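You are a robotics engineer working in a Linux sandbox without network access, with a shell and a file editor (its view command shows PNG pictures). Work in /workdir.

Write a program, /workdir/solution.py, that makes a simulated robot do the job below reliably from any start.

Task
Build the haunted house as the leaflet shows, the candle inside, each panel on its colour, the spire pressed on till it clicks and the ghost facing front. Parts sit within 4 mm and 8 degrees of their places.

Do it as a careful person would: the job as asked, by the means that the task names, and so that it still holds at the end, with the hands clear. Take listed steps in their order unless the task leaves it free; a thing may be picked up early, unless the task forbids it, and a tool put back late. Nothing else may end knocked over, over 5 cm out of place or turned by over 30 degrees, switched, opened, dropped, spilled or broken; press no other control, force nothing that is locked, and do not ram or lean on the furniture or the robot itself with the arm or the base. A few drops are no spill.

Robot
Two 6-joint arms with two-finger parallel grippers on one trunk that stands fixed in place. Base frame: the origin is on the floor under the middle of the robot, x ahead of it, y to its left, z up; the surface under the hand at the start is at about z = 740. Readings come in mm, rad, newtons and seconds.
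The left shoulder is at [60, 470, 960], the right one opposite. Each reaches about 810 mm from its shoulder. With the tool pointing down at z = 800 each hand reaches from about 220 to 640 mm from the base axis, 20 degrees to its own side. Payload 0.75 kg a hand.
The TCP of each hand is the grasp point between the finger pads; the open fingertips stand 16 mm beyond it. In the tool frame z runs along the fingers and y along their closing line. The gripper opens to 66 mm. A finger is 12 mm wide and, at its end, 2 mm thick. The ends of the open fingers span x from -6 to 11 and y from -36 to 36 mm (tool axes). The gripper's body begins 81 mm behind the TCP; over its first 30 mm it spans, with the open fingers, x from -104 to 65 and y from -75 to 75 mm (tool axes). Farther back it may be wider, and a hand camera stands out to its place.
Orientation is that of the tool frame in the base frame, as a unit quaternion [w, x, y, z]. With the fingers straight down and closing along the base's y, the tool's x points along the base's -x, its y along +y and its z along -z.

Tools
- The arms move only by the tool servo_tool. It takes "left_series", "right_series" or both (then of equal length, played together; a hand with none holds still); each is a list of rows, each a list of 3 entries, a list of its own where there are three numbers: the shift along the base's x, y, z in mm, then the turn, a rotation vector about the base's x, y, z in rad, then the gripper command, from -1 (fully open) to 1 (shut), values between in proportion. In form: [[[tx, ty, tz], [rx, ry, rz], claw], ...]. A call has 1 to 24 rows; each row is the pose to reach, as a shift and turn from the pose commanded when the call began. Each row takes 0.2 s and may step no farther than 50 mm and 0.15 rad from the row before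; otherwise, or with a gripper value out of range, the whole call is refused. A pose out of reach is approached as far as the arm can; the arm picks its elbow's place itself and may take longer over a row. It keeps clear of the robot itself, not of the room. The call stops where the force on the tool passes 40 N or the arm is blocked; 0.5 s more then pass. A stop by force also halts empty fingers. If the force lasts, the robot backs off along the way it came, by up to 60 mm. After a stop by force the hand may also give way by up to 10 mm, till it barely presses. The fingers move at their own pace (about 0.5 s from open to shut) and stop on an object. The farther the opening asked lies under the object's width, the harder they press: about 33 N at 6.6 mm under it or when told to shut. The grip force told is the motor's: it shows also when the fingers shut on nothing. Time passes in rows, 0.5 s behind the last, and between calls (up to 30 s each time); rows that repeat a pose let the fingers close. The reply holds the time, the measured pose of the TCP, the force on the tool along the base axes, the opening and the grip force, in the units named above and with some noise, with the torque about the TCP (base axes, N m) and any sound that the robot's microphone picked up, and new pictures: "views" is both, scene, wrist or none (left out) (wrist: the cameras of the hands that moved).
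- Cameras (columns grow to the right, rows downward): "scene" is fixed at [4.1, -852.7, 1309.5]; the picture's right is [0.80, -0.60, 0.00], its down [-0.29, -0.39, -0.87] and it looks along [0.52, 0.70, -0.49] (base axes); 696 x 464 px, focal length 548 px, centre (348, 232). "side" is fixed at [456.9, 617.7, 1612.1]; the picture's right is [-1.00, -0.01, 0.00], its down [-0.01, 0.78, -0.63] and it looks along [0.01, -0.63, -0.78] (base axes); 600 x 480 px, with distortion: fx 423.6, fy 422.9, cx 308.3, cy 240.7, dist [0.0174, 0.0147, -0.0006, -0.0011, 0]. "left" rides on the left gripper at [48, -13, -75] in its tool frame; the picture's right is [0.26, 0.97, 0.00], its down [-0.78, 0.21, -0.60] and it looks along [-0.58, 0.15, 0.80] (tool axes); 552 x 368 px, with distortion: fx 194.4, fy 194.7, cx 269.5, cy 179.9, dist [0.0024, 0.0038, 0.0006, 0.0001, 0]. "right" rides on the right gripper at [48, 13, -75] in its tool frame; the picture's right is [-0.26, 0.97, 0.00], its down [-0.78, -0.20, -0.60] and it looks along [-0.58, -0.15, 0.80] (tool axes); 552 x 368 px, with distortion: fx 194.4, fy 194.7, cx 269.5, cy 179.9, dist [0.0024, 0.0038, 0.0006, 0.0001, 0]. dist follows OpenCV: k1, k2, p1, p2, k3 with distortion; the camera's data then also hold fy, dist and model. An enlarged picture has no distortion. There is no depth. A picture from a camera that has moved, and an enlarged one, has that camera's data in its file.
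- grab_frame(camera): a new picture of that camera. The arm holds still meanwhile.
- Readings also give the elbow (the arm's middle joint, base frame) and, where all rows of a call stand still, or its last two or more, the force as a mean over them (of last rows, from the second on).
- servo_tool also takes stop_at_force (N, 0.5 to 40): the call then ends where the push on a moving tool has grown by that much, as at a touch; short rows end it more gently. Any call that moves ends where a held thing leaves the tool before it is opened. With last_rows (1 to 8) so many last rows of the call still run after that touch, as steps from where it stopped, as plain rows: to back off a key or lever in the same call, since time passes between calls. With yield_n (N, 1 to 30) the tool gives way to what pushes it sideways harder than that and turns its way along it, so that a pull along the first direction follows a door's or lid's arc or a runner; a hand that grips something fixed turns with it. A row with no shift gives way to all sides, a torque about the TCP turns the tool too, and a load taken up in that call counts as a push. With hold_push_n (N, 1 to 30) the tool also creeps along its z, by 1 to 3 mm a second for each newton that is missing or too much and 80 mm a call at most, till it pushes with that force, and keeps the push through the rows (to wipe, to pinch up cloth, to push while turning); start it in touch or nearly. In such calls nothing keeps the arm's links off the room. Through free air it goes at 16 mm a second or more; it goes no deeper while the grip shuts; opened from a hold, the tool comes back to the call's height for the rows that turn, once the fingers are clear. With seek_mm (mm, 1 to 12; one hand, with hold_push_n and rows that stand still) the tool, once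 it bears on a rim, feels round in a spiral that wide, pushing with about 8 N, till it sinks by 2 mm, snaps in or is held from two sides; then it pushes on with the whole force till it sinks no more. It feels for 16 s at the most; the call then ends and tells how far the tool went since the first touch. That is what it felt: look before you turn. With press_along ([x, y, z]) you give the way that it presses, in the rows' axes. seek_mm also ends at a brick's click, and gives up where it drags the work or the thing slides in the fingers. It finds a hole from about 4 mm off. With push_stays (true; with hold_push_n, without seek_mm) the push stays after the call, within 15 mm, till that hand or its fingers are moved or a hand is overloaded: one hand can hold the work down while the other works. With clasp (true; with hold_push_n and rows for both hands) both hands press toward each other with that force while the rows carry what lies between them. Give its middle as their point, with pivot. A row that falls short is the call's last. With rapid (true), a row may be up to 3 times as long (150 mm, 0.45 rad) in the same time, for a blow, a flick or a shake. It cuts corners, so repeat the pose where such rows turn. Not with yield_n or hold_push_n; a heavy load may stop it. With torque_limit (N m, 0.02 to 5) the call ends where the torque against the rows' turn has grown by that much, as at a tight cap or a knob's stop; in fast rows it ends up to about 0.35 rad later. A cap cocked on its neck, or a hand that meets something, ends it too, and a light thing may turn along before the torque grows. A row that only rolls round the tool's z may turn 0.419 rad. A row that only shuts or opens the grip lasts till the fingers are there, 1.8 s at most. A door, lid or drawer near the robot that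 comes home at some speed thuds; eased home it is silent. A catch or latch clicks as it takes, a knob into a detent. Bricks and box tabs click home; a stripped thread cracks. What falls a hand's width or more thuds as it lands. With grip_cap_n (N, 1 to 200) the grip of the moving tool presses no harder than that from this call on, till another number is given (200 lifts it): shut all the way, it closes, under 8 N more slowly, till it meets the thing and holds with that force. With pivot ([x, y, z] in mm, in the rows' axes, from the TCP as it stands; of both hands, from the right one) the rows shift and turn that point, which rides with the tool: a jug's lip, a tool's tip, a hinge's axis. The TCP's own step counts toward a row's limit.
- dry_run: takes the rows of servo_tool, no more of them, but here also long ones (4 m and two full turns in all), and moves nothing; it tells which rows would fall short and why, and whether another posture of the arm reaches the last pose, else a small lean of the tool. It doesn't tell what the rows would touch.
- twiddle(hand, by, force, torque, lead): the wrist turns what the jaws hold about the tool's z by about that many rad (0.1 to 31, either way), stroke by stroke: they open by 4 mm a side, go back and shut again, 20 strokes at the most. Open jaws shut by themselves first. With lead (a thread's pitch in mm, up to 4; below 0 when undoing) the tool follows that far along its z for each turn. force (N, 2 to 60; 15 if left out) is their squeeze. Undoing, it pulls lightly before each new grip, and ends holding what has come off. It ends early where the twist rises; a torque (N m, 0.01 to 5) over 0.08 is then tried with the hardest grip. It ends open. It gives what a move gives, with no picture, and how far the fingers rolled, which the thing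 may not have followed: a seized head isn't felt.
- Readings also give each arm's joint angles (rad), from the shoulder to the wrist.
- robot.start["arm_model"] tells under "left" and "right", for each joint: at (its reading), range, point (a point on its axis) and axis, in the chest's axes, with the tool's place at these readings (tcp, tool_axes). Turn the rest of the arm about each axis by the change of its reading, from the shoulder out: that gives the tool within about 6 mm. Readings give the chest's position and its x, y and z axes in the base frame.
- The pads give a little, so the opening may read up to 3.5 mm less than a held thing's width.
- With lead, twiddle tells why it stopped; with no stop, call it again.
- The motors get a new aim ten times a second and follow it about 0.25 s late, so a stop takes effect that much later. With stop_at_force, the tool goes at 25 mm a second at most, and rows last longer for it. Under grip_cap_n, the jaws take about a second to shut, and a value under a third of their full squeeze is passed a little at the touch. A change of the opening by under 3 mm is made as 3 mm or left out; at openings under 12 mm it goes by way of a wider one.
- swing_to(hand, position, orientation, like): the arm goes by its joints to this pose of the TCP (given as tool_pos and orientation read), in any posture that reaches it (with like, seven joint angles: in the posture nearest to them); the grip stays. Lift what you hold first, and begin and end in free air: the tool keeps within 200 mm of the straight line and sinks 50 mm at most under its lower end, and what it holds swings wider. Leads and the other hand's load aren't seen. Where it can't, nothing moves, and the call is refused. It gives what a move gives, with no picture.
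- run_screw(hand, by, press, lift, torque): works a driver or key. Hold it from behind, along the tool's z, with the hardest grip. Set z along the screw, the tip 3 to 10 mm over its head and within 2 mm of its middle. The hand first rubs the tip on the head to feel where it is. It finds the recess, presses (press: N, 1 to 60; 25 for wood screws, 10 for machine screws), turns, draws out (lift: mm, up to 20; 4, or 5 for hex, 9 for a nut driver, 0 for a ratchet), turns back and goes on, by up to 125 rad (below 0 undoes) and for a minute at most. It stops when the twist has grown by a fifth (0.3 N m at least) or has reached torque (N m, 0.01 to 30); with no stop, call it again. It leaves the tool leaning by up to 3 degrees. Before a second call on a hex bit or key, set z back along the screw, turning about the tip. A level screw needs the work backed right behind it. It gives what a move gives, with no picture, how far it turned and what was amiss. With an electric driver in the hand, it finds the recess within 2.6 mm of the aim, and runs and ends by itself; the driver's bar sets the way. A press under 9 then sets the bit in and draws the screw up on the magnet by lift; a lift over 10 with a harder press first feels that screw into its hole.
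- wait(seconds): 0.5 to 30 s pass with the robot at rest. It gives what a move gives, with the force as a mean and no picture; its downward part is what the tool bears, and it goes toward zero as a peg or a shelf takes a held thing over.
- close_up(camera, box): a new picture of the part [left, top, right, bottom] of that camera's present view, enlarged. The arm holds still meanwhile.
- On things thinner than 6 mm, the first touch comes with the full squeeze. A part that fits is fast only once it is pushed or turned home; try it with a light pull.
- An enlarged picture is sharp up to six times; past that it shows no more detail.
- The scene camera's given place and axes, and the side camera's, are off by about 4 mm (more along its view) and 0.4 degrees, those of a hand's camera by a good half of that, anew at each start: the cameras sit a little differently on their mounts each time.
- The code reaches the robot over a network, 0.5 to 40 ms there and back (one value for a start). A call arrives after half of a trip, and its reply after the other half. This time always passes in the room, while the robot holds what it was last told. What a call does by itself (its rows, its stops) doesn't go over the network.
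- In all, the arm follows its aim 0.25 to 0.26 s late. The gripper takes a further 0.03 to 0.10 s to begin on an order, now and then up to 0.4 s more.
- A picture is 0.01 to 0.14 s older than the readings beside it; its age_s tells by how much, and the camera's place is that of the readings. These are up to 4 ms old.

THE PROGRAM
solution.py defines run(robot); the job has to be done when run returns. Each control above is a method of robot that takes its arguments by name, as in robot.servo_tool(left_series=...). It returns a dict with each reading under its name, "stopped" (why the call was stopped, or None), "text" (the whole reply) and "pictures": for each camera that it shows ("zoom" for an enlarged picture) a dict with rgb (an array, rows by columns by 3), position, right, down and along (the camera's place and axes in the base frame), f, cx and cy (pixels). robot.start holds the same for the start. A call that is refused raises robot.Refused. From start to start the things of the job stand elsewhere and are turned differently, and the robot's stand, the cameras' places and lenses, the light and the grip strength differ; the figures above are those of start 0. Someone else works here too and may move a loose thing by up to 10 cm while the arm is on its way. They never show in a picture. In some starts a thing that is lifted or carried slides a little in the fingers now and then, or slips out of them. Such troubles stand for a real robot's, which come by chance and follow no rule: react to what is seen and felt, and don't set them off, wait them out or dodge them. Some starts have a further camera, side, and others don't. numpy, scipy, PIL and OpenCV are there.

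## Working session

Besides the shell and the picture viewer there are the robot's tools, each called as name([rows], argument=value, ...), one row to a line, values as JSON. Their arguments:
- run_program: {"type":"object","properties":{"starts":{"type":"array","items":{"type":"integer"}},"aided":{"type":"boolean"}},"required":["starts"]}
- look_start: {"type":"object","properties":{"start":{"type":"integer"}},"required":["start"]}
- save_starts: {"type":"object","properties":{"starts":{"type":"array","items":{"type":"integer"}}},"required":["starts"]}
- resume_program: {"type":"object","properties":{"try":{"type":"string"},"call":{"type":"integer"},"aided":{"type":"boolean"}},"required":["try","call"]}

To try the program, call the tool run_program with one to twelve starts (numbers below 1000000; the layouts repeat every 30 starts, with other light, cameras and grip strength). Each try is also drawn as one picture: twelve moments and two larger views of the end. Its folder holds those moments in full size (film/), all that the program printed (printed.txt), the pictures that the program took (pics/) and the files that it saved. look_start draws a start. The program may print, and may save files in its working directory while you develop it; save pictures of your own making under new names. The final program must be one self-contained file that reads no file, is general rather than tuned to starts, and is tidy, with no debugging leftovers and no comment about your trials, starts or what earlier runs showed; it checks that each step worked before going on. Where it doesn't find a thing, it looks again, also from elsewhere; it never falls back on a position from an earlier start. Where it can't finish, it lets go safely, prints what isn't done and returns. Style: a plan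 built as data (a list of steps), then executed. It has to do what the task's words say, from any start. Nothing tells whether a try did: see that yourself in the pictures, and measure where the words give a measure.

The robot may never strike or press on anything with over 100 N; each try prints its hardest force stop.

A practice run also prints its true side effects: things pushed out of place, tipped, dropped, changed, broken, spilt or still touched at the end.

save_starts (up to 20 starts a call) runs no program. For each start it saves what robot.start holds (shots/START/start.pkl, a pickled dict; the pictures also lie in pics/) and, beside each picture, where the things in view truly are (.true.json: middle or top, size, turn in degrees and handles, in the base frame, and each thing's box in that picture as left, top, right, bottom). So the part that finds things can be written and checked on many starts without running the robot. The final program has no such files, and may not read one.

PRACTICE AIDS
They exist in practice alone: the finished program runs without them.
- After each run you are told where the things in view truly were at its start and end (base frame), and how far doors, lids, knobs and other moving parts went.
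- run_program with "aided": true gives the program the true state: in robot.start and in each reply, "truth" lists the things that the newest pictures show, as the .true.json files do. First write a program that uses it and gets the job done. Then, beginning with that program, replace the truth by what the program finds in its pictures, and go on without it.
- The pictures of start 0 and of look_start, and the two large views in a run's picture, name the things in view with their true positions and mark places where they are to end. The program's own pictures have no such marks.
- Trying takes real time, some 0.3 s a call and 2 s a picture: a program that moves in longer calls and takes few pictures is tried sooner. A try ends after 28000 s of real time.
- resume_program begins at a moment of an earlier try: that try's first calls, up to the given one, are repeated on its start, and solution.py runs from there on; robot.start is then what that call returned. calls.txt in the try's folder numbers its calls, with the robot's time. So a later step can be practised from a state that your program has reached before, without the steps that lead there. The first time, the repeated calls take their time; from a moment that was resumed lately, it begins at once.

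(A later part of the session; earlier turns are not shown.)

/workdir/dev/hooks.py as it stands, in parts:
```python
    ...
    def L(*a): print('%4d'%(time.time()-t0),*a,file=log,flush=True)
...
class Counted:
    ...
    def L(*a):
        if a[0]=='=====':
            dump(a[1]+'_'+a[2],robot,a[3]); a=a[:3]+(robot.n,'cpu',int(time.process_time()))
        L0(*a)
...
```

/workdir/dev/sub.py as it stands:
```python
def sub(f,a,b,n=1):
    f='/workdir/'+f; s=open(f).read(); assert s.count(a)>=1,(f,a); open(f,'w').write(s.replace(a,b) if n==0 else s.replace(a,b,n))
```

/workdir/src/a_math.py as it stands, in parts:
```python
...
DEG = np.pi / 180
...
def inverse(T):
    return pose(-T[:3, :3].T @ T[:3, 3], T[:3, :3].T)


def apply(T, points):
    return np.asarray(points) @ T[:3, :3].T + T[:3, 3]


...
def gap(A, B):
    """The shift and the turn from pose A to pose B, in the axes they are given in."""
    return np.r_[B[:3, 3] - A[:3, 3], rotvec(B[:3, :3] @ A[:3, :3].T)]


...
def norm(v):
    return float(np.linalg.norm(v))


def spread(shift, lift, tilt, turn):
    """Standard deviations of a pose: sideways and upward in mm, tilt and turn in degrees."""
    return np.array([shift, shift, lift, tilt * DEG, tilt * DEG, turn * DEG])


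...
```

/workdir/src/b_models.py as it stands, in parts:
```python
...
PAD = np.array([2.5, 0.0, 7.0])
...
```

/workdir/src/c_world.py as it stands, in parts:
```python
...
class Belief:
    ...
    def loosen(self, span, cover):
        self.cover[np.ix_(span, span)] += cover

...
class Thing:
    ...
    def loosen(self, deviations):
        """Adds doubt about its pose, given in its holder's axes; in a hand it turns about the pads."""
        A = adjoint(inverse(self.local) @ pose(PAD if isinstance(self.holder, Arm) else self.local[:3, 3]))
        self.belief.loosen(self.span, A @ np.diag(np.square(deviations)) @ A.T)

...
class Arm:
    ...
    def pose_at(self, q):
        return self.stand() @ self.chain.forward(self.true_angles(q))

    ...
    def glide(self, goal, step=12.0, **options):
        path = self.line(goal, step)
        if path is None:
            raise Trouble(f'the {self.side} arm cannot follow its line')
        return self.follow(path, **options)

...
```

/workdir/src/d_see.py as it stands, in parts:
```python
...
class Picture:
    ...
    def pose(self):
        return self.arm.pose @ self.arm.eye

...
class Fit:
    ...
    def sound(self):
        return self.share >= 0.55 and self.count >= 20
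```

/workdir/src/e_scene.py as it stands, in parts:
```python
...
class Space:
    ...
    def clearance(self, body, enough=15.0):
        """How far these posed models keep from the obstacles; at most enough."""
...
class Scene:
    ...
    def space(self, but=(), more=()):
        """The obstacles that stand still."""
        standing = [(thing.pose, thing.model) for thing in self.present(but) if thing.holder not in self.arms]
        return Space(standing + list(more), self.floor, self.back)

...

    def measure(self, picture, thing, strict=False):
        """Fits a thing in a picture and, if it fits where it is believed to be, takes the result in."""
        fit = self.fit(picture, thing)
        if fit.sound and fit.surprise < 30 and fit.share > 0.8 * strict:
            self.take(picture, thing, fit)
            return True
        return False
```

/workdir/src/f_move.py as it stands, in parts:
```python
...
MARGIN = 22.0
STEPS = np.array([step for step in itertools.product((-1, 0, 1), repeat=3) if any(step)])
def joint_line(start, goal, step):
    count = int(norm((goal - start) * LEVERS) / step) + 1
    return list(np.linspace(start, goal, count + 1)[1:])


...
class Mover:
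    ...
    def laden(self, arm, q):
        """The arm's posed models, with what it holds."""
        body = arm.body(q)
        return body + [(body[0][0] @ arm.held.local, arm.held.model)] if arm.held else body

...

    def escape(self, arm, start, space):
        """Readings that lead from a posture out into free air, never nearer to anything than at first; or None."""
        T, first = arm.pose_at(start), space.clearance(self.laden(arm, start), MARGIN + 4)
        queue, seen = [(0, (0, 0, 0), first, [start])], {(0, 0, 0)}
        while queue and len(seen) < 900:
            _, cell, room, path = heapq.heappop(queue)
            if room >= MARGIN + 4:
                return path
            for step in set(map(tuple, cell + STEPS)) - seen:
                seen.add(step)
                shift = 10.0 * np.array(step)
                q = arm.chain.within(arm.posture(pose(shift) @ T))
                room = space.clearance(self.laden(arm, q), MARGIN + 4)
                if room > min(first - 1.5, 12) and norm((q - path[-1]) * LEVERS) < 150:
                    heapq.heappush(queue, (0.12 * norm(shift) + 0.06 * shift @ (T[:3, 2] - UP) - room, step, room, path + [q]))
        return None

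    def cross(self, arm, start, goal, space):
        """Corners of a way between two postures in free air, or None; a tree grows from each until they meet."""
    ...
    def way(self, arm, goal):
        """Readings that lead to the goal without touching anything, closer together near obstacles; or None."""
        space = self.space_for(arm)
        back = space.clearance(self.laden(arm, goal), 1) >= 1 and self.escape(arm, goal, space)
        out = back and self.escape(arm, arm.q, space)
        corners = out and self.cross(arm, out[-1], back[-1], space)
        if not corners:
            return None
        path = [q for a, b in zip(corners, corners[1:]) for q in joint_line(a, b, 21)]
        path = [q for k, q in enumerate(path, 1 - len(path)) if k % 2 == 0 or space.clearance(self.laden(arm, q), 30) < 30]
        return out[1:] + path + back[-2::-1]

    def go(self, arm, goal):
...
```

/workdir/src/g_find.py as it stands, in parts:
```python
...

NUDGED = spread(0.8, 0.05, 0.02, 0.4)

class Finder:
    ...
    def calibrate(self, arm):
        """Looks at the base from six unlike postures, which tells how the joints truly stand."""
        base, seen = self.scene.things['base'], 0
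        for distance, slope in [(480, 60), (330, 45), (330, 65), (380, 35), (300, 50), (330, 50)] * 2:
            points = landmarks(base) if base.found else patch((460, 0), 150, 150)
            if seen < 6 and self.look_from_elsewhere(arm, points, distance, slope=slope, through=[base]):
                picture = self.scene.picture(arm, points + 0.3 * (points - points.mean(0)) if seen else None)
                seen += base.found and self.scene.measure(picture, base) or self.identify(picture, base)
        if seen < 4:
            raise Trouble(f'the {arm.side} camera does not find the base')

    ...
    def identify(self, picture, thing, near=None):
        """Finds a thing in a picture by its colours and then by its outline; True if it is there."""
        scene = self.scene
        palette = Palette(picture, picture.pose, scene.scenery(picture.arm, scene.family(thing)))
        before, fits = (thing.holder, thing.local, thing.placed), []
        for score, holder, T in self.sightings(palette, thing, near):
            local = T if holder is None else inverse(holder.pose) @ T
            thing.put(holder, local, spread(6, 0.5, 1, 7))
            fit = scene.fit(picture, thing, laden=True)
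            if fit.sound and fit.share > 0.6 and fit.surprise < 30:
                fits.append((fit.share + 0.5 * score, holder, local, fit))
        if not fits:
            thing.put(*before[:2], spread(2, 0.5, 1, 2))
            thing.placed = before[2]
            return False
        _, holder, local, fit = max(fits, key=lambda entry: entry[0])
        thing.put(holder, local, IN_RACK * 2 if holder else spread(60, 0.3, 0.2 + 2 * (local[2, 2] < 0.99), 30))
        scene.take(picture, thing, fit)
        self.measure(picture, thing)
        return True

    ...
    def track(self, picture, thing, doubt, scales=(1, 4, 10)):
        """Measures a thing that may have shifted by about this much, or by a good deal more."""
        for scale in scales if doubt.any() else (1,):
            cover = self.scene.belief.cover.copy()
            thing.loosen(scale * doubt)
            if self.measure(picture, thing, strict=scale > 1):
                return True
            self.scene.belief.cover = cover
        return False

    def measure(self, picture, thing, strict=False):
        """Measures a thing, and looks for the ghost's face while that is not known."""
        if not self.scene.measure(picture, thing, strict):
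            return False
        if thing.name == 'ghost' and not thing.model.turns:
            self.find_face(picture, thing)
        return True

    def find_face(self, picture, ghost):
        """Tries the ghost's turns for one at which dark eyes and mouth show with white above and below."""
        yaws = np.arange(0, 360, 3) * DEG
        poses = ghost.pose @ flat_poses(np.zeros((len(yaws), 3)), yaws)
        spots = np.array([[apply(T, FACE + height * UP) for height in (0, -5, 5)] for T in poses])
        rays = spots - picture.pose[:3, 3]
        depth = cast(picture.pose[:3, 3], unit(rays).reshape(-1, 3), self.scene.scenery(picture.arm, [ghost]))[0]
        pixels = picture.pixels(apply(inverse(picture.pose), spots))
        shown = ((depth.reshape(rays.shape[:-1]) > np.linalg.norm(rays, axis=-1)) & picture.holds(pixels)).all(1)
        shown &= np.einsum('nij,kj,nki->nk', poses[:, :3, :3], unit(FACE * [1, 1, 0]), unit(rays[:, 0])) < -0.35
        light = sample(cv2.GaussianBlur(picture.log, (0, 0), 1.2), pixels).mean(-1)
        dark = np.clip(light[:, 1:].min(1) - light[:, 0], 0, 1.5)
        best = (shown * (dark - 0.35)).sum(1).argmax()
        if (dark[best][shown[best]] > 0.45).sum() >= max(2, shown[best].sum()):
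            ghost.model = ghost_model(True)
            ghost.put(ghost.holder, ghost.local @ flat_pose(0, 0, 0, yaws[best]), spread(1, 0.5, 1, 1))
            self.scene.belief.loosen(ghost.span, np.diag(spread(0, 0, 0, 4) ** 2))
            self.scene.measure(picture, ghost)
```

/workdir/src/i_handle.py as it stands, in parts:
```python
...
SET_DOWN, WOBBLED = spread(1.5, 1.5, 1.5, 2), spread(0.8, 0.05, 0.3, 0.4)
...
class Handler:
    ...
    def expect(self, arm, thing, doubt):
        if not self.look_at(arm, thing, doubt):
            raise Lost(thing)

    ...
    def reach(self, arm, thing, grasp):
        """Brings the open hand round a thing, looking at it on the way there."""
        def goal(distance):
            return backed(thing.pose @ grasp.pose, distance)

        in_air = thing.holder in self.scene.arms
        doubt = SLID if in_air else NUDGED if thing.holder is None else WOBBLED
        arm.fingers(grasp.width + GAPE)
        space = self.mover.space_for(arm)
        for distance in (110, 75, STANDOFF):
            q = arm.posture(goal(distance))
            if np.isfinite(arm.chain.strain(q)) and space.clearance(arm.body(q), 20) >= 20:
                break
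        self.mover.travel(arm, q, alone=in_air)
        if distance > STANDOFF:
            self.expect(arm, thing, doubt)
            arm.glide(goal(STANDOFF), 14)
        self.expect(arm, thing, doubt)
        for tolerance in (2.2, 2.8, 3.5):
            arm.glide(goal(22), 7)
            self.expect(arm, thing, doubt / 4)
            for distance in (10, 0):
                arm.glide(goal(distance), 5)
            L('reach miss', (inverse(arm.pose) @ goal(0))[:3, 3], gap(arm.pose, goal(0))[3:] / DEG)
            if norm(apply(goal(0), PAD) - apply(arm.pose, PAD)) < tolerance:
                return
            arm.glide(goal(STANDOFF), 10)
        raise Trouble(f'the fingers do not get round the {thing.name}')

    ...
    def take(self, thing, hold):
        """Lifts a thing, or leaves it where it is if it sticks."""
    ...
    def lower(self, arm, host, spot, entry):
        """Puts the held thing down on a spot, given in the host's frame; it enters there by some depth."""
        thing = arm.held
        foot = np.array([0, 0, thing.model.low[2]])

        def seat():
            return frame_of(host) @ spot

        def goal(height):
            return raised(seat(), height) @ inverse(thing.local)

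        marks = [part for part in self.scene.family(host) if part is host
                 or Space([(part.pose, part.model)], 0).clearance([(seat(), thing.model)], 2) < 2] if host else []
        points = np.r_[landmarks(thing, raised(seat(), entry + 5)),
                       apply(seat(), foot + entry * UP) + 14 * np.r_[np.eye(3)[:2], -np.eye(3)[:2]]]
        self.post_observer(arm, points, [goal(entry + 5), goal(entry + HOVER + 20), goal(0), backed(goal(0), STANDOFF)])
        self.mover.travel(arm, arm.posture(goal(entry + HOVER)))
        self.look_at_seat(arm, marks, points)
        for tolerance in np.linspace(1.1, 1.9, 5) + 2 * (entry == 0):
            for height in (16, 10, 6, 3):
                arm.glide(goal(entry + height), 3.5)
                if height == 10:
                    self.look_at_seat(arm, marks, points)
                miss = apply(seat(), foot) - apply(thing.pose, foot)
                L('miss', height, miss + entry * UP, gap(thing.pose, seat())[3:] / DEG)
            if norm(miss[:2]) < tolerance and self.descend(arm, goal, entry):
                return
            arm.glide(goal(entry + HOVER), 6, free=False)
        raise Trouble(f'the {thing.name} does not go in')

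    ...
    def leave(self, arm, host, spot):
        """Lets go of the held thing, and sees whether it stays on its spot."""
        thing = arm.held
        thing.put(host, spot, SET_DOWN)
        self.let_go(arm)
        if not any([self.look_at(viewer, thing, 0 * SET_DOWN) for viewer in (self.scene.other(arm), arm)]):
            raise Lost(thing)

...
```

```bash
cd /workdir && cat src/j_build.py src/z_plan.py; cat dev/hooks.py dev/build.py dev/st.py dev/t24.py
```

```text
# ---------------------------------------------------------------- the job

SHIFT_ALLOWED, TURN_ALLOWED, TRIES = 3.2, 6.5 * DEG, 7


@dataclass
class Step:
    action: str
    part: str
    seat: tuple = None      # x, y, z and the turn in degrees, in the base's frame
    handle: str = None      # the part by which a board is slid
    leash: float = 0.0      # how far it may be slid


class Builder:
    """Carries out the steps of a plan."""

    def __init__(self, robot, plan):
        self.scene = scene = Scene(robot)
        self.mover, self.router = Mover(scene), Router(scene)
        self.finder = Finder(scene, self.mover)
        self.handler = Handler(scene, self.mover, self.finder)
        self.base = scene.things['base']
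        self.seats = {scene.things[step.part]: flat_pose(*step.seat[:3], step.seat[3] * DEG) for step in plan if step.seat}

    def persist(self, attempt, failure):
        """Repeats an attempt until it tells that all is well."""
        for _ in range(TRIES):
            try:
                if attempt():
                    return
            except Trouble as trouble:
                print(f'{trouble}; trying again')
                L('TROUBLE', trouble)
                if isinstance(trouble, Lost):
                    trouble.thing.missed = True
        raise Stuck(failure)

    def locate(self, *things):
        for thing in things:
            thing.missed &= thing.holder not in self.scene.arms
            if (thing.missed or not thing.found) and not (self.finder.find_again(thing) or self.finder.find_again(thing)):
                raise Stuck(f'the {thing.name} is nowhere to be seen')

    def seated(self, thing):
        """Whether a part has been seen to sit in its place."""
        if not thing.found or thing.missed or thing.holder in self.scene.arms or thing.model.snap and not thing.fast:
            return False
        local, model = inverse(self.base.pose) @ thing.pose, thing.model
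        turn = min(norm(gap(T, self.seats[thing])[3:]) for T in model.alike(local, 180))
        return norm(apply(local, model.middle) - apply(self.seats[thing], model.middle)) < SHIFT_ALLOWED and turn < TURN_ALLOWED

    def open_jobs(self):
        return [(thing, seat) for thing, seat in self.seats.items() if thing.found and not self.seated(thing)]

    # moving parts

    def plan_route(self, thing, ends, shunned, **wishes):
        holds, cost = self.router.route(thing, ends, shunned, **wishes)
        L('route', thing.name, round(cost, 1), [(hold.arm.side, hold.end[:3, 3].round()) for hold in holds])
        if not np.isfinite(cost):
            raise NoWay(f'there is no way to move the {thing.name}')
        return holds

    def pick_up(self, thing, hold, shunned):
        if thing.holder not in self.scene.arms:
            shunned.append(hold)
            self.handler.take(thing, hold)

    def set_down(self, arm, T):
        """Stands the held thing on the lawn or on the table."""
        host = self.base if T[2, 3] + arm.held.model.low[2] > BOARD_Z else None
        self.handler.put(arm, host, inverse(frame_of(host)) @ T, 0)

    def carry(self, thing, shunned):
        """Takes a part to its seat, or to where it is set down on its way there."""
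        before, model = self.base.pose, thing.model
        try:
            holds = self.plan_route(thing, [before @ self.seats[thing]], shunned)
        except NoWay:
            if not model.stands:
                raise
            return self.stand_aside(thing, shunned, towards=(before @ self.seats[thing])[:3, 3])
        if model.snap and thing.holder is self.base and norm(thing.local[:3, 3] - self.seats[thing][:3, 3]) < 2 * model.snap:
            return self.handler.press_again(thing, holds[0])
        self.pick_up(thing, holds[0], shunned)
        if thing.name == 'ghost' and not model.turns:
            return self.show_face(holds[0].arm, shunned)
        if len(holds) > 1 and model.stands:
            return self.set_down(holds[0].arm, holds[0].end)
        if len(holds) > 1:
            self.handler.pass_on(thing, *holds)
        self.handler.put(holds[-1].arm, self.base, inverse(before) @ holds[-1].end, model.entry)

    def stand_aside(self, thing, shunned, spots=None, towards=None):
        """Stands a thing on one of these spots, or else on a free one where it has not been."""
        been = [thing.pose] + [hold.start for hold in shunned]
        spots = spots or [T for T in self.router.free_spots(thing) if all(norm((T - other)[:3, 3]) > 35 for other in been)]
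        holds = self.plan_route(thing, spots, shunned, direct=True, towards=towards)
        self.pick_up(thing, holds[0], shunned)
        self.set_down(holds[0].arm, holds[0].end)

    # the ghost's face

    def look_for_face(self, ghost):
        """Looks at the standing ghost from more sides."""
        arm, seen = self.finder.viewer(ghost.pose[:3, 3]), []
        while len(seen) < 3 and not ghost.model.turns:
            if self.mover.watch(arm, landmarks(ghost), 190, slope=28, bias=away_from(seen)):
                self.handler.expect(arm, ghost, NUDGED)
            seen.append(self.finder.sight(arm, ghost))

    def show_face(self, arm, shunned):
        """Shows the held ghost to the other hand, and stands it elsewhere if its face stays hidden."""
        ghost, other = arm.held, self.scene.other(arm)
        for swing in (0, 35, -35):
            if not ghost.model.turns:
                tool = pose((400, arm.flank * 90, 980), tool_axes((swing - 65 * arm.flank) * DEG, 60 * DEG))
                self.mover.make_way(arm, [arm.posture(tool)])
                self.mover.travel(arm, arm.posture(tool))
                front = unit(tool_axes(-65 * arm.flank * DEG, 100 * DEG)[:, 2])
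                if self.mover.watch(other, landmarks(ghost), 190, slope=20, bias=lambda sights: 5 * (1 + sights @ front)):
                    self.handler.look_at(other, ghost, SLID)
        if not ghost.model.turns:
            self.stand_aside(ghost, shunned, towards=self.base.pose[:3, 3])

    # the steps

    def survey(self, step):
        self.finder.survey()

    def install(self, step):
        thing, shunned = self.scene.things[step.part], []

        def attempt():
            self.locate(self.base, thing)
            if thing.name == 'ghost' and thing.holder not in self.scene.arms:
                self.look_for_face(thing)
            if not self.seated(thing):
                self.carry(thing, shunned)
            return self.seated(thing)

        self.persist(attempt, f'the {thing.name} is not in its place')

    def slide(self, step):
        """Slides a board to where the hands reach better, if that is worth it; the pumpkin makes room."""
        host, handle, pumpkin = (self.scene.things[name] for name in (step.part, step.handle, 'pumpkin'))
        home, moves, shunned = host.pose, [], []

        def attempt():
            self.locate(host, handle, pumpkin)
            if len(moves) > 2:
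                return True
            move, gain = self.router.best_tow(self.open_jobs(), host, handle, home, step.leash, [pumpkin])
            L('tow', gap(host.pose, move @ host.pose) * [1, 1, 1, 57, 57, 57], gain)
            if gain <= 0:
                return True
            swept = Space([(between(host.pose, move @ host.pose, share), host.model) for share in (0.35, 0.7, 1)], 0)
            if pumpkin.holder is not host and swept.clearance([(pumpkin.pose, pumpkin.model)], 8) < 8:
                self.stand_aside(pumpkin, shunned, self.router.spots_to_wait(pumpkin, self.seats, move, swept))
            moves.append(move)
            self.handler.tow(host, handle, *self.router.tow_hold(host, handle, move))
            host.missed = True
            return False

        self.persist(attempt, f'the {host.name} cannot be slid')

    def inspect(self, step):
        """Looks the house over from both sides, and puts back what is not in its place."""
        points, shares = np.concatenate([landmarks(part) for part in self.seats]), {}
        for arm in self.scene.arms:
            self.mover.park(self.scene.other(arm))
            for slope in (25, 50):
                if self.finder.look_from_elsewhere(arm, points, 330, slope=slope, through=self.scene.present()):
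                    picture = self.scene.picture(arm, around(points, 20))
                    self.finder.track(picture, self.base, NUDGED)
                    for part in self.seats:
                        fit = self.scene.fit(picture, part)
                        if fit.edges and len(fit.edges) > 40:
                            shares[part] = max(shares.get(part, 0), fit.share)
        L('INSPECT', {part.name: round(float(share), 2) for part, share in shares.items()})
        for part in self.seats:
            part.missed = shares.get(part, 1) < 0.5
            self.install(Step('install', part.name))

    def put_away(self, arm):
        """Takes the held thing back to where it came from, or else lays it on the table."""
        thing = arm.held
        host, spot = thing.home
        try:
            hold = self.plan_route(thing, [frame_of(host) @ spot], [], direct=True)[0]
            self.handler.put(arm, host, inverse(frame_of(host)) @ hold.end, 0 if host is None else min(thing.model.entry, 14))
        except Trouble:
            if arm.held:
                self.handler.lay_down(arm)

    def rest(self):
        """Puts down what the hands hold, and takes them clear."""
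        for arm, action in itertools.product(self.scene.arms, (self.put_away, self.mover.park)):
            try:
                if arm.held or action != self.put_away:
                    action(arm)
            except (Trouble, self.scene.robot.Refused) as trouble:
                print(trouble)


PLAN = [
    Step('survey', 'base'),
    Step('install', 'candle', (0, 40, -14, 0)),
    Step('slide', 'base', handle='candle', leash=180),
    Step('install', 'post 1', (-50, -10, 0, 0)),
    Step('install', 'post 2', (50, -10, 0, 0)),
    Step('install', 'post 3', (-50, 90, 0, 0)),
    Step('install', 'post 4', (50, 90, 0, 0)),
    Step('slide', 'panel rack', handle='purple panel', leash=44),
    Step('install', 'yellow panel', (-50, 40, 0, 90)),
    Step('install', 'green panel', (0, 90, 0, 0)),
    Step('install', 'orange panel', (0, -10, 0, 0)),
    Step('install', 'purple panel', (50, 40, 0, 90)),
    Step('install', 'ceiling', (0, 40, 100, 0)),
    Step('install', 'roof', (0, 40, 106, 0)),
    Step('install', 'spire', (0, 40, 176, 0)),
    Step('install', 'pumpkin', (-50, -56, 0, 0)),
    Step('install', 'ghost', (106, -25.6, 0, 0)),
    Step('install', 'tree', (-108, 40, 0, 0)),
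    Step('install', 'fence 1', (-85, -95, 0, 0)),
    Step('install', 'fence 2', (85, -95, 0, 0)),
    Step('inspect', 'base'),
]


def run(robot):
    builder = Builder(robot, PLAN)
    for number, step in enumerate(PLAN):
        try:
            L('=====', step.action, step.part, builder)
            getattr(builder, step.action)(step)
        except (Stuck, Trouble, robot.Refused) as trouble:
            print(f'Stopped: {trouble}. Not done:', ', '.join(f'{left.action} {left.part}' for left in PLAN[number:]))
            break
    else:
        print('The haunted house is built.')
    builder.rest()
"development logging: wraps the classes in the namespace g"
import time,pickle,os,cv2,numpy as np
def install(g,truth=None):
    t0=time.time(); log=open('log.txt','w'); st=dict(n=0,pic=None,im=None); os.makedirs('fit',exist_ok=True)
    np.set_printoptions(precision=1,suppress=True,linewidth=200)
    def L(*a): print('%4d'%(time.time()-t0),*a,file=log,flush=True)
    g['L']=L; Scene,Arm,gap,inverse=g['Scene'],g['Arm'],g['gap'],g['inverse']
    def wrap(cls,name,after=None,before=None):
        f=getattr(cls,name)
        def w(self,*a,**k):
            if before: before(self,*a,**k)
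            r=f(self,*a,**k)
            if after: after(r,self,*a,**k)
            return r
        setattr(cls,name,w)
    def pic(p,sc,arm,points=None):
        st['n']+=1; p.n=st['n']; p.im=cv2.resize(p.rgb[:,:,::-1],None,fx=1.5,fy=1.5,interpolation=cv2.INTER_CUBIC); cv2.imwrite('fit/%03d.jpg'%p.n,p.im)
        pickle.dump(dict(rgb=cv2.imencode('.png',p.rgb)[1],f=p.f,centre=p.centre,T=p.pose,side=arm.side,hands={a.side:(a.pose,a.opening,a.q) for a in sc.arms},things={t.name:t.pose for t in sc.present()}),open('fit/%03d.pkl'%p.n,'wb'))
    wrap(Scene,'picture',pic)
    def fit(f,sc,p,t,laden=False):
        L('  p%d %s %s sh %.2f n %d su %.0f'%(p.n,p.arm.side[0],t.name,f.share,f.count,f.surprise),gap(t.pose,f.pose)*[1,1,1,57,57,57])
        if f.edges is not None:
            u,_,_=f.edges.drawn(p,inverse(p.pose)@f.pose)
            for q,ok in zip((u+.5)*1.5-.5,f.good): cv2.circle(p.im,(int(q[0]*16),int(q[1]*16)),14,(0,255,0) if ok else (0,0,255),-1,cv2.LINE_AA,4)
        cv2.putText(p.im,'%d %s %s %.2f'%(p.n,p.arm.side[0],t.name,f.share),(4,20+20*getattr(p,'k',0)),0,.7,(255,0,255),2); p.k=getattr(p,'k',0)+1
        cv2.imwrite('fit/%03d.jpg'%p.n,p.im)
    wrap(Scene,'fit',fit)
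    def moved(r,a,reply):
        a.calls=getattr(a,'calls',0)+1
        if a.stopped: L('  STOP',a.side,a.stopped)
        for line in reply['text'].split('\n'):
            if 'sound' in line.lower() or 'click' in line.lower() or 'thud' in line.lower(): L('  SOUND',line[:200])
    def moved0(a,reply):
        if reply['stopped']: L('  STOP',a.side,reply['stopped'],'opening',reply[a.side+'_opening'],a.pose[:3,3])
        for line in reply['text'].split('\n'):
            if any(w in line.lower() for w in('sound','click','thud','hear')): L('  SOUND',line[:200])
    wrap(Arm,'moved',None,moved0)
    rec=open('follow.pkl','wb'); f0=Arm.follow
    def follow(a,path,free=True,push=np.zeros(3),rest=1):
        q0,l0,bs=a.q.copy(),a.lag(),0; r=f0(a,path,free,push,rest)
        pickle.dump(dict(side=a.side,q0=q0,lag0=l0,path=np.array(path),q=a.q,lag=a.lag(),shift=bs,band=a.band(a.q),free=free,push=push,held=a.held and a.held.name,w=a.chain.weight(a.q),t=time.time()-t0,force=a.force),rec); rec.flush()
        return r
    Arm.follow=follow
    return wrap,L

class Counted:
    "counts the calls, for resuming"
    def __init__(s,robot,n=0): s.__dict__.update(robot=robot,n=n,start=robot.start,Refused=robot.Refused)
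    def __getattr__(s,k):
        f=getattr(s.robot,k)
        def w(*a,**kw):
            s.n+=1
            return f(*a,**kw)
        return w

import sys,types,traceback
def as_module(g):
    m=types.ModuleType('hh'); m.__dict__.update(g); sys.modules['hh']=m
    for v in g.values():
        if isinstance(v,type) and v.__module__==g['__name__']: v.__module__='hh'
def dump(name,robot,obj):
    class P(pickle.Pickler):
        def persistent_id(s,o): return 'robot' if o is robot else None
    os.makedirs('state',exist_ok=True)
    P(open('state/%04d_%s.pkl'%(robot.n,name.replace(' ','_')),'wb')).dump(obj)
def load(path,robot):
    class U(pickle.Unpickler):
        def persistent_load(s,k): return robot
    robot.n=int(os.path.basename(path)[:4])
    return U(open(path,'rb')).load()
def main(g,robot,run,resume):
    wrap,L0=install(g); robot=Counted(robot); as_module(g); B=g['Builder']; gap,inverse=g['gap'],g['inverse']; t0=time.time()
    def L(*a):
        if a[0]=='=====':
            dump(a[1]+'_'+a[2],robot,a[3]); a=a[:3]+(robot.n,'cpu',int(time.process_time()))
        L0(*a)
    g['L']=L
    wrap(g['Finder'],'search',lambda r,f,t,near=None:L('search',t.name,r))
    def installed(r,b,step):
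        t=b.scene.things[step.part]; S=b.base.pose@b.seats[t]
        L('PLACED',t.name,min((gap(T,S)*[1,1,1,57,57,57] for T in t.model.alike(t.pose,180)),key=lambda x:np.abs(x[3:]).sum()))
    wrap(B,'install',installed)
    if resume:
        import glob
        off=lambda f:sum(np.abs(a.q-np.array(robot.start[a.side+'_joint angles'])[[0,1,3,4,5,6]]).sum() for a in load(f,robot).scene.arms)
        resume=min([f for p in resume.split(',') for f in glob.glob('/workdir/runs/'+p)],key=off); L0('resume',resume,off(resume))
        b=load(resume,robot); fresh=g['kit']()
        for n,t in b.scene.things.items(): t.model=g['ghost_model'](bool(t.model.turns)) if n=='ghost' else fresh[n]
        b.handler.vantages={t:[] for t in b.scene.things.values()}
        b.seats={b.scene.things[s.part]:g['flat_pose'](*s.seat[:3],s.seat[3]*g['DEG']) for s in g['PLAN'] if s.seat}
        g['Builder']=lambda robot,plan:b
        k=[(s.action+'_'+s.part).replace(' ','_') for s in g['PLAN']].index(os.path.basename(resume)[5:-4]); g['PLAN']=g['PLAN'][k:k+int(open('/workdir/dev/nsteps').read())]
    try: run(robot)
    except Exception:
        L(traceback.format_exc()); print(traceback.format_exc()[-600:])
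    L('END',robot.n,'cpu',int(time.process_time())); print('time',int(time.time()-t0),'cpu',int(time.process_time()))
"build.py final | dev | resume RUNDIR STATEFILE : writes solution.py"
import sys,glob,re
mode=sys.argv[1]
src=''.join(open(f).read() for f in sorted(glob.glob('/workdir/src/[a-z]_*.py')))
if mode=='final':
    src=re.sub(r'^ *L\(.*\)\n','',src,flags=re.M)
else:
    src+='''

import sys; sys.path.insert(0,'/workdir/dev')
import hooks
_run=run
def run(robot):
    hooks.main(globals(),robot,_run,%r)
'''%(sys.argv[2] if mode=='resume' else None)
compile(src,'solution.py','exec'); open('/workdir/solution.py','w').write(src); print(len(src.split('\n')),'lines')
"load a dumped state offline"
from dbg import *
import core,hooks,sys,types
sys.modules['hh']=core
class R:
    class Refused(Exception): pass
def state(pattern):
    return hooks.load(sorted(glob.glob('/workdir/runs/'+pattern))[0],R())
def follows(run):
    f=open(glob.glob(f'/workdir/runs/{run}/follow.pkl')[0],'rb'); out=[]
    while True:
        try: out.append(pickle.load(f))
        except EOFError: return out
core.L=lambda *a:None
from off import *
import sys
for s in map(int,sys.argv[1:]):
    rb,sc=world(s); ro=Router(sc); th=sc.things; base=th['base']; t0=time.time()
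    jobs=[(th[n],flat_pose(*p,y*DEG)) for n,p,y in SEATS if th[n].found]
    c=ro.route(th['candle'],[base.pose@jobs[0][1]])[1]; th['candle'].put(base,jobs[0][1],spread(1,1,1,1)); o=f'{s:2d} c{c:.1f} fr{sc.front:.0f}'
    for host,handle,leash in((base,th['candle'],180),(th['panel rack'],th['purple panel'],44)):
        M,g=ro.best_tow(jobs[1:],host,handle,host.pose,leash,[th['pumpkin']]); d=gap(host.pose,M@host.pose); host.put(None,M@host.pose,spread(1,1,1,1)); o+=' (%d,%d,%d)'%(d[0],d[1],d[5]/DEG)
    o+=' min%d t%.0f '%(apply(base.pose,base.model.corners)[:,0].min(),time.time()-t0)
    pk=th['pumpkin']
    if pk.found and Space([(base.pose,base.model)],0).clearance([(pk.pose,pk.model)])<5: pk.put(base,pose((105,80,0)),spread(1,1,1,1)); o+='aside'
    SE=SEATS.pop(0); r=rehearse(sc); SEATS.insert(0,SE)
    print(o,show([x for x in r if x[1]>3.5 or len(x[2])>1]),flush=True)
```

```bash
cd /workdir && cp -r src src_bak4 && cat dev/sub.py && cat > dev/e1.py <<'EOF'
from sub import sub
import os; os.chdir('/workdir')
# (a) best of scales
sub('src/g_find.py','''        """Measures a thing that may have shifted by about this much, or by a good deal more."""
        for scale in scales if doubt.any() else (1,):
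            cover = self.scene.belief.cover.copy()
            thing.loosen(scale * doubt)
            if self.measure(picture, thing, strict=scale > 1):
                return True
            self.scene.belief.cover = cover
        return False

    def measure(self, picture, thing, strict=False):
        """Measures a thing, and looks for the ghost's face while that is not known."""
        if not self.scene.measure(picture, thing, strict):
            return False
        if thing.name == 'ghost' and not thing.model.turns:
            self.find_face(picture, thing)
        return True
''','''        """Measures a thing that may have shifted by about this much, or by a good deal more if that fits better."""
        scene, belief, needed = self.scene, self.scene.belief, 0.0
        before, best = belief.cover, (None, belief.cover)
        for scale in scales if doubt.any() else (1,):
            belief.cover = before.copy()
            thing.loosen(scale * doubt)
            fit = scene.fit(picture, thing)
            if fit.sound and fit.share > needed:
                best, needed = (fit, belief.cover), fit.share + 0.08
                if fit.share > 0.9 or thing.holder not in scene.arms:
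                    break
            needed = max(needed, 0.8)
        fit, belief.cover = best
        if fit:
            scene.take(picture, thing, fit)
            if thing.name == 'ghost' and not thing.model.turns:
                self.find_face(picture, thing)
        return bool(fit)
''')
sub('src/g_find.py','''            if fit.sound and fit.share > 0.6 and fit.surprise < 30:''','''            if fit.sound and fit.share > 0.6:''')
sub('src/g_find.py','''        self.measure(picture, thing)
        return True''','''        self.track(picture, thing, STILL)
        return True''')
sub('src/g_find.py','''                seen += base.found and self.scene.measure(picture, base) or self.identify(picture, base)''','''                seen += base.found and self.track(picture, base, STILL) or self.identify(picture, base)''')
sub('src/g_find.py','''            self.scene.measure(picture, ghost)''','''            self.track(picture, ghost, STILL)''')
sub('src/g_find.py','''NUDGED = spread(0.8, 0.05, 0.02, 0.4)''','''STILL, NUDGED = np.zeros(6), spread(0.8, 0.05, 0.02, 0.4)''')
sub('src/i_handle.py','''0 * SET_DOWN)''','''STILL)''')
sub('src/d_see.py','''        return self.share >= 0.55 and self.count >= 20''','''        return self.share >= 0.55 and self.count >= 20 and self.surprise < 30''')
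sub('src/e_scene.py','''

    def measure(self, picture, thing, strict=False):
        """Fits a thing in a picture and, if it fits where it is believed to be, takes the result in."""
        fit = self.fit(picture, thing)
        if fit.sound and fit.surprise < 30 and fit.share > 0.8 * strict:
            self.take(picture, thing, fit)
            return True
        return False
''','''
''')
# (e) deeper escape
sub('src/f_move.py','''    def escape(self, arm, start, space):
        """Readings that lead from a posture out into free air, never nearer to anything than at first; or None."""
        T, first = arm.pose_at(start), space.clearance(self.laden(arm, start), MARGIN + 4)
        queue, seen = [(0, (0, 0, 0), first, [start])], {(0, 0, 0)}
        while queue and len(seen) < 900:
            _, cell, room, path = heapq.heappop(queue)
            if room >= MARGIN + 4:
                return path
''','''    def escape(self, arm, start, space, wanted):
        """Readings that lead from a posture out into free air, never nearer to anything than at first; or None."""
        T, first = arm.pose_at(start), space.clearance(self.laden(arm, start), wanted)
        queue, seen, most, best = [(0, (0, 0, 0), first, [start])], {(0, 0, 0)}, MARGIN + 3, None
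        while queue and len(seen) < 900 and most < wanted:
            _, cell, room, path = heapq.heappop(queue)
            if room > most:
                most, best = room, path
''')
sub('src/f_move.py','''            for step in set(map(tuple, cell + STEPS)) - seen:
                seen.add(step)''','''            for step in set(map(tuple, cell + STEPS)) - seen if most < wanted else ():
                seen.add(step)''')
sub('src/f_move.py','''                room = space.clearance(self.laden(arm, q), MARGIN + 4)
''','''                room = space.clearance(self.laden(arm, q), wanted)
''')
sub('src/f_move.py','''step, room, path + [q]))
        return None
''','''step, room, path + [q]))
        return best
''')
sub('src/f_move.py','''        back = space.clearance(self.laden(arm, goal), 1) >= 1 and self.escape(arm, goal, space)
        out = back and self.escape(arm, arm.q, space)
        corners = out and self.cross(arm, out[-1], back[-1], space)
        if not corners:
            return None
        path = [q for a, b in zip(corners, corners[1:]) for q in joint_line(a, b, 21)]
        path = [q for k, q in enumerate(path, 1 - len(path)) if k % 2 == 0 or space.clearance(self.laden(arm, q), 30) < 30]
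        return out[1:] + path + back[-2::-1]
''','''        for room in (MARGIN + 4, 55):
            back = space.clearance(self.laden(arm, goal), 1) >= 1 and self.escape(arm, goal, space, room)
            out = back and self.escape(arm, arm.q, space, room)
            if not out:
                break
            corners = self.cross(arm, out[-1], back[-1], space)
            if corners:
                path = [q for a, b in zip(corners, corners[1:]) for q in joint_line(a, b, 21)]
                path = [q for k, q in enumerate(path, 1 - len(path)) if k % 2 == 0 or space.clearance(self.laden(arm, q), 30) < 30]
                return out[1:] + path + back[-2::-1]
        return None
''')
# (f) aim off
sub('src/i_handle.py','''        for tolerance in (2.2, 2.8, 3.5):
            arm.glide(goal(22), 7)
            self.expect(arm, thing, doubt / 4)
            for distance in (10, 0):
                arm.glide(goal(distance), 5)
            L('reach miss', (inverse(arm.pose) @ goal(0))[:3, 3], gap(arm.pose, goal(0))[3:] / DEG)
            if norm(apply(goal(0), PAD) - apply(arm.pose, PAD)) < tolerance:
                return
''','''        miss = np.zeros(3)
        for tolerance in (2.5, 3.5, 4.5) if thing.model.turns > 1 else (2.2, 2.8, 3.5):
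            arm.glide(goal(22), 7)
            self.expect(arm, thing, doubt / 4)
            for distance in (10, 0):
                arm.glide(pose(np.clip(miss / 2, -2, 2)) @ goal(distance), 5)
            L('reach miss', (inverse(arm.pose) @ goal(0))[:3, 3], gap(arm.pose, goal(0))[3:] / DEG)
            miss = apply(goal(0), PAD) - apply(arm.pose, PAD)
            if norm(miss) < tolerance:
                return
''')
sub('src/i_handle.py','''        for tolerance in np.linspace(1.1, 1.9, 5) + 2 * (entry == 0):
            for height in (16, 10, 6, 3):
                arm.glide(goal(entry + height), 3.5)
''','''        miss = np.zeros(3)
        for tolerance in np.linspace(1.1, 1.9, 5) + 2 * (entry == 0):
            aim = pose(np.clip(miss / 2, -1.5, 1.5) * [1, 1, 0])
            for height in (16, 10, 6, 3):
                arm.glide(aim @ goal(entry + height), 3.5)
''')
EOF
cd dev && python e1.py && grep -n "measure" ../src/*.py | head; grep -n "measure" hooks.py dbg.py off.py core.py | head
```

```text
def sub(f,a,b,n=1):
    f='/workdir/'+f; s=open(f).read(); assert s.count(a)>=1,(f,a); open(f,'w').write(s.replace(a,b) if n==0 else s.replace(a,b,n))
../src/c_world.py:30:    def correct(self, H, measured, information, noise):
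../src/c_world.py:31:        """Takes in a measured twist H x, known with this information and this further noise."""
../src/c_world.py:35:        step = lever @ weight @ measured
../src/d_see.py:188:        measured = x + np.linalg.lstsq(information, prior @ x, rcond=1e-9)[0]
../src/d_see.py:191:        return Fit(T @ from_twist(x), measured, information, share, int(good.sum()), float(x @ prior @ x), edges, good)
```

```bash
cd /workdir && tail -60 runs/024_start61/log.txt | cut -c1-160; cat dev/off.py dev/core.py dev/t51.py
```

```text
1043 miss 3 [ 0.6 -0.2 -1.8] [-0.1 -0.  -0.1]
1046    at 90 left [ 0.1 -0.1  0. ] [ 1.1 -2.   2. ]
1049    at 74 left [ 0.6  0.5 -0.5] [ 0.4 -1.3  1.8]
1051    at 58 left [0.4 1.2 0.2] [ 0.9 -0.6  0.5]
1055    at 42 left [0.3 0.9 0.9] [ 0.5 -0.7  0.7]
1059    at 26 left [1.1 0.5 1. ] [ 0.4 -1.7  1.1]
1063    at 10 left [ 0.7 -0.2 -0.3] [ 1.  -0.5  0.7]
1067    at 0 left [ 1.  -0.1  1. ] [ 1.3 -1.4  0.7]
1069    at 0 left [ 1.1 -0.4  0.5] [-0.8  1.2  8.6]
1079   p152 r base sh 1.00 n 24 su 0 [ 0.2 -0.1 -0.  -0.  -0.  -0. ]
1079   p152 r green panel sh 1.00 n 56 su 0 [-0.1 -0.   0.3 -0.   0.3  0.1]
1080   p153 l base sh 0.97 n 258 su 0 [-0.1  0.4  0.2 -0.   0.   0.1]
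1080   p153 l green panel sh 0.98 n 63 su 0 [ 0.3 -0.   0.5 -0.1 -0.1  0.1]
1080 PLACED green panel [-0.2  0.  -0.7  0.1 -0.2 -0.1]
1080 ===== install orange panel 488 cpu 57
1080 route orange panel 2.7 [('left', array([419., -71., 772.]))]
1090   p154 l panel rack sh 0.99 n 265 su 0 [ 0.4 -0.4  0.4 -0.  -0.   0.1]
1090   p154 l orange panel sh 0.69 n 50 su 7 [-0.4  0.  -0.1  0.9 -4.8 -2.9]
1093   p155 l panel rack sh 1.00 n 223 su 0 [ 0.1 -0.1 -0.2  0.   0.   0. ]
1093   p155 l orange panel sh 0.94 n 64 su 16 [-0.3  0.2  0.  -0.4 -1.3  2.2]
1096   p156 l panel rack sh 1.00 n 198 su 0 [-0.1 -0.  -0.4  0.   0.  -0.1]
1096   p156 l orange panel sh 0.81 n 71 su 3 [ 1.2  0.1  0.1  0.2 -0.7  0.5]
1099 reach miss [-0.3 -1.2  1.4] [0.  0.1 0.1]
1102 grip 3.0 [-0.3 -0.   1.4  0.   0.  -0. ]
1105 lifted [-0.6 -0.1 28.3] [-0.5  0.3 -2.7]
1106   p157 l orange panel sh 0.25 n 37 su 5 [-0.5 -7.  -2.4 -5.4  0.   0.5]
1106   p157 l orange panel sh 0.03 n 2 su 0 [ 0.1  0.6  0.1  0.2 -0.  -0.1]
1106   p157 l orange panel sh 0.03 n 5 su 6 [ 6.1 -8.2 -7.1 -8.7 -2.   2.3]
1130   p158 r base sh 0.86 n 86 su 1 [ 0.9 -0.1  0.3 -0.  -0.1  0.1]
1130   p158 r post 1 sh 0.78 n 65 su 0 [ 0.2  0.2 -0.   0.   0.  -0. ]
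1130   p158 r post 2 sh 0.85 n 69 su 0 [-0.   0.3  0.1  0.   0.1 -0.1]
1130   p158 r orange panel sh 0.60 n 88 su 12 [  1.5 -14.3  -2.6  -9.4  -1.2   0.9]
1131   p159 l base sh 0.96 n 49 su 0 [-0.3 -0.  -0.   0.   0.  -0. ]
1131   p159 l post 1 sh 0.79 n 8 su 0 [-0.2 -0.1  0.1 -0.  -0.  -0. ]
1131   p159 l post 2 sh 0.00 n 0 su 0 [0. 0. 0. 0. 0. 0.]
1131   p159 l orange panel sh 0.20 n 43 su 1 [-0.5 -0.6  0.7 -0.2  0.5 -0.3]
1131 TROUBLE the left arm cannot follow its line
1131 route orange panel inf [('left', array([420., -71., 772.]))]
1131 TROUBLE there is no way to move the orange panel
1131 route orange panel inf [('left', array([420., -71., 772.]))]
1131 TROUBLE there is no way to move the orange panel
1131 route orange panel inf [('left', array([420., -71., 772.]))]
1131 TROUBLE there is no way to move the orange panel
1131 route orange panel inf [('left', array([420., -71., 772.]))]
1131 TROUBLE there is no way to move the orange panel
1131 route orange panel inf [('left', array([420., -71., 772.]))]
1131 TROUBLE there is no way to move the orange panel
1132 route orange panel inf [('left', array([420., -71., 772.]))]
1132 TROUBLE there is no way to move the orange panel
1132 route orange panel 0.2 [('left', array([591., 282., 746.]))]
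1153   p160 r panel rack sh 0.99 n 103 su 2 [ 0.3 -2.  -1.7 -0.1  0.1 -0.1]
1153   p160 r orange panel sh 0.00 n 0 su 0 [0. 0. 0. 0. 0. 0.]
1153   p160 r orange panel sh 0.00 n 0 su 0 [0. 0. 0. 0. 0. 0.]
1153   p160 r orange panel sh 0.00 n 0 su 0 [0. 0. 0. 0. 0. 0.]
1153   p161 l panel rack sh 0.86 n 126 su 0 [ 0.2  0.   0.3 -0.  -0.   0. ]
1153   p161 l orange panel sh 0.23 n 34 su 2 [-0.7 -0.7  1.4  0.5  0.6 -0. ]
1153   p161 l orange panel sh 0.24 n 35 su 1 [-0.7 -3.4  2.2 -1.   0.8  0.2]
1153   p161 l orange panel sh 0.21 n 40 su 1 [  3.3 -16.3   2.1  -8.9  -1.4  -1.5]
1171   SOUND heard: thud, thud
1193 END 519 cpu 63
from fake import *
from lay import *
SEATS=[('candle',(0,40,-14),0),('post 1',(-50,-10,0),0),('post 2',(50,-10,0),0),('post 3',(-50,90,0),0),('post 4',(50,90,0),0),
 ('yellow panel',(-50,40,0),90),('green panel',(0,90,0),0),('orange panel',(0,-10,0),0),('purple panel',(50,40,0),90),('ceiling',(0,40,100),0),('roof',(0,40,106),0),('spire',(0,40,176),0),
 ('pumpkin',(-50,-56,0),0),('ghost',(106,-25.6,0),0),('tree',(-108,40,0),0),('fence 1',(-85,-95,0),0),('fence 2',(85,-95,0),0)]
def world(s):
    rb=Fake(s); sc=Scene(rb); rb.bind(sc); P=true_poses(s)
    f=f'/workdir/runs/015_start{s}/things.pkl'
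    if os.path.exists(f):
        d=pickle.load(open(f,'rb')); P['pumpkin']=flat_pose(*d['pumpkin'][0][:2,3],740)
    elif s==20: P['pumpkin']=pose((231,-252,740))
    if 'ghost' not in P:
        g=named(s,'ghost')[0]; P['ghost']=flat_pose(*g['centre'][:2],740,g['yaw']*DEG)@sc.things['ghost'].model.rests[1]
    sc.things['ghost'].model=ghost_model(True)
    for n,T in P.items():
        t=sc.things[n]
        if t.holder is None: t.put(None,T,spread(.3,.3,.3,.3))
    corners=np.concatenate([apply(t.pose,t.model.corners) for t in sc.present()])
    sc.floor,sc.front,sc.back=TABLE_Z,corners[:,0].min(),corners[:,0].max()+10
    return rb,sc
def rehearse(sc,verbose=False):
    ro=Router(sc); base=sc.things['base']; out=[]
    for n,p,y in SEATS:
        t=sc.things[n]; seat=flat_pose(*p,y*DEG)
        if t.found:
            t0=time.time(); H,c=ro.route(t,[base.pose@seat]); out.append((n,c,''.join(h.arm.side[0] for h in H),time.time()-t0))
        t.put(base,seat,spread(.3,.3,.3,.3))
    return out
def show(out): return ' '.join('%s:%s%.1f'%(n[:2]+n[-1],a,c) for n,c,a,t in out)+' t=%.0f'%sum(o[3] for o in out)
if __name__=='__main__':
    import sys
    for s in map(int,sys.argv[1:]):
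        rb,sc=world(s); print(s,show(rehearse(sc)))
import glob,os
for _f in sorted(glob.glob('/workdir/src/[a-z]_*.py')):
    exec(compile(open(_f).read(),_f,'exec'))
from off import *
import sys
def prepared(s,upto):
    rb,sc=world(s); ro=Router(sc); th=sc.things; base=th['base']
    jobs=[(th[n],flat_pose(*p,y*DEG)) for n,p,y in SEATS if th[n].found]
    th['candle'].put(base,jobs[0][1],spread(1,1,1,1))
    for host,handle,leash in((base,th['candle'],180),(th['panel rack'],th['purple panel'],44)):
        M,g=ro.best_tow(jobs[1:],host,handle,host.pose,leash,[th['pumpkin']]); host.put(None,M@host.pose,spread(1,1,1,1))
    for t,T in jobs:
        if t.name==upto: return sc,ro,t,base.pose@T
        t.put(base,T,spread(1,1,1,1))
def fin(c,g): 
    return [[(tuple(g[n].pose[:3,3].round().astype(int).tolist()),round(np.degrees(np.arctan2(g[n].pose[0,2],-g[n].pose[2,2]))),round(float(c[a,n]),1)) for n in np.argsort(c[a])[:12] if np.isfinite(c[a,n])] for a in (0,1)]
if __name__=='__main__':
    sc,ro,t,seat=prepared(int(sys.argv[1]),sys.argv[2]); m=t.model; g=fitting_grasps(m); sp=sc.space(but=[t])
    print(t.pose[:3,3].round(),seat[:3,3].round(),round(yaw_of(seat)/DEG),sc.things['base'].pose[:3,3].round())
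    print('take',fin(Station(sc.arms,g,m.alike(t.pose),LIFT,sp).cheapest()[0],g))
    print('give',fin(Station(sc.arms,g,m.alike(seat),m.entry+HOVER,sp).cheapest()[0],g))
```

```bash
cd /workdir && cat dev/inhand.py dev/slides.py dev/mont.py; sed -n 1,60p dev/dbg.py
```

```text
import re,glob,sys,collections
R=collections.defaultdict(list)
for run in sorted(glob.glob('/workdir/runs/'+sys.argv[1])):
    L=open(run+'/log.txt').read().split('\n')
    for k,l in enumerate(L):
        if ' lifted ' in l:
            m=re.search(r'p(\d+) (\w) (.*) sh ([\d.]+) n (\d+) su (\d+) \[(.*)\]',L[k+1])
            if m: R[m[3].split()[-1] if 'panel' in m[3] else m[3].split()[0]].append('%d/%s'%(float(m[4])*100,m[5]))
for n,v in R.items(): print(n,' '.join(v[:40]))
import re,glob,sys,numpy as np
for run in sorted(glob.glob('/workdir/runs/'+sys.argv[1])):
    held=None; out=[]; part=None
    for l in open(run+'/log.txt'):
        m=re.search(r'===== (\w+) (.*?) \d+ cpu',l)
        if m: part=m[2]; held=False
        if ' lifted ' in l: held=True; k=0
        if 'PLACED' in l: held=False
        if '   at 0' in l: held=False
        m=re.search(r'p(\d+) (\w) (.*) sh ([\d.]+) n (\d+) su (\d+) \[(.*)\]',l)
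        if m and held and m[3]==part and float(m[4])>.7 and int(m[5])>30:
            x=np.array(m[7].split(),float); k+=1
            if np.linalg.norm(x[3:])>2.5 or np.linalg.norm(x[:3])>4.5: out.append('%s#%d(%.0fmm,%.0f°)'%(part[:3]+part[-1],k,np.linalg.norm(x[:3]),np.linalg.norm(x[3:])))
    print(run[-11:],' '.join(out))
import sys,cv2,numpy as np
def mont(files,out,cols=3,w=None):
    ims=[cv2.imread(f) if isinstance(f,str) else f for f in files]
    if w: ims=[cv2.resize(i,(w,int(i.shape[0]*w/i.shape[1])),interpolation=cv2.INTER_AREA if w<i.shape[1] else cv2.INTER_CUBIC) for i in ims]
    H=max(i.shape[0] for i in ims);W=max(i.shape[1] for i in ims)
    rows=(len(ims)+cols-1)//cols
    o=np.zeros((rows*H,cols*W,3),np.uint8)
    for k,i in enumerate(ims):
        o[k//cols*H:k//cols*H+i.shape[0],k%cols*W:k%cols*W+i.shape[1]]=i
        if isinstance(files[k],str): cv2.putText(o,files[k][-30:],(k%cols*W+3,k//cols*H+14),0,0.45,(0,0,255),1)
    cv2.imwrite(out,o)
if __name__=='__main__':
    mont(sys.argv[4:],sys.argv[1],int(sys.argv[2]),int(sys.argv[3]) or None)
from core import *
import pickle,time
np.set_printoptions(precision=2,suppress=True,linewidth=200)
def draw(pic,fits,k=2):
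    im=cv2.resize(pic.rgb[:,:,::-1],None,fx=k,fy=k,interpolation=cv2.INTER_CUBIC)
    for f in fits:
        if f.edges is None: continue
        u,_,_=f.edges.drawn(pic,inverse(pic.pose)@f.pose)
        for p,g in zip((u+.5)*k-.5,f.good): cv2.circle(im,(int(p[0]*16),int(p[1]*16)),7*k,(0,255,0) if g else (0,0,255),-1,cv2.LINE_AA,4)
    return im
def wire(im,pic,T,solids,col=(255,255,0),k=2,allv=False):
    view=inverse(pic.pose)@T; eye=inverse(view)[:3,3]
    for s in solids:
        fc=np.einsum('ijk,ik->ij',s.normals,unit(eye-s.ends[:,0]))
        m=((fc[:,0]>0)!=(fc[:,1]>0))|((fc.min(1)>0)&((s.normals[:,0]*s.normals[:,1]).sum(1)<0.8))
        for a,b in apply(view,s.ends[m]):
            if a[2]<3 and b[2]<3: continue
            if a[2]<3: a=b+(a-b)*(b[2]-3)/(b[2]-a[2])
            if b[2]<3: b=a+(b-a)*(a[2]-3)/(a[2]-b[2])
            u=np.clip((pic.pixels(np.array([a,b]))+.5)*k-.5,-3e4,3e4)
            cv2.line(im,tuple((u[0]*16).astype(int)),tuple((u[1]*16).astype(int)),col,1,cv2.LINE_AA,4)
    return im
class Still:
    "a saved picture with a fixed pose"
    def __new__(cls,d):
        p=Picture.__new__(StillPic); p.rgb=d['rgb']; p.f=d['f']; p.centre=d['centre']; p.size=np.array(p.rgb.shape[1::-1])
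        p.plain=p.rgb.astype(np.float32); p.log=np.log(cv2.GaussianBlur(p.plain,(0,0),.6)+BLACK_LEVEL); p.soft=cv2.blur(p.log,(5,5)); p.T=d['T']; p.d=d; return p
class StillPic(Picture):
    @property
    def pose(self): return self.T
def keep(sc,pic,name,**more):
    return dict(name=name,rgb=pic.rgb,f=pic.f,centre=pic.centre,T=pic.pose,side=pic.arm.side,hands={a.side:(a.pose,a.opening) for a in sc.arms},q=pic.arm.q,**more)
def truth(robot,name,k=0):
    return [t for t in robot.start['truth'] if name in t['name']][k]
def saved(run,n):
    import types
    d=pickle.load(open(glob.glob(f'/workdir/runs/{run}/fit/{n:03d}.pkl')[0],'rb')); d['rgb']=cv2.imdecode(d['rgb'],1); p=Still(d); p.arm=types.SimpleNamespace(balance=np.zeros(3))
    p.hands=[(None,T,fingers_model(round(o)) if h==d['side'] else hand_model(round(o))) for h,(T,o,q) in d['hands'].items()]
    return p
```

```bash
cd /workdir && python dev/mont.py /tmp/m.png 2 600 runs/024_start61/fit/{157,158,159,161}.jpg
```

```text
(no output)
```

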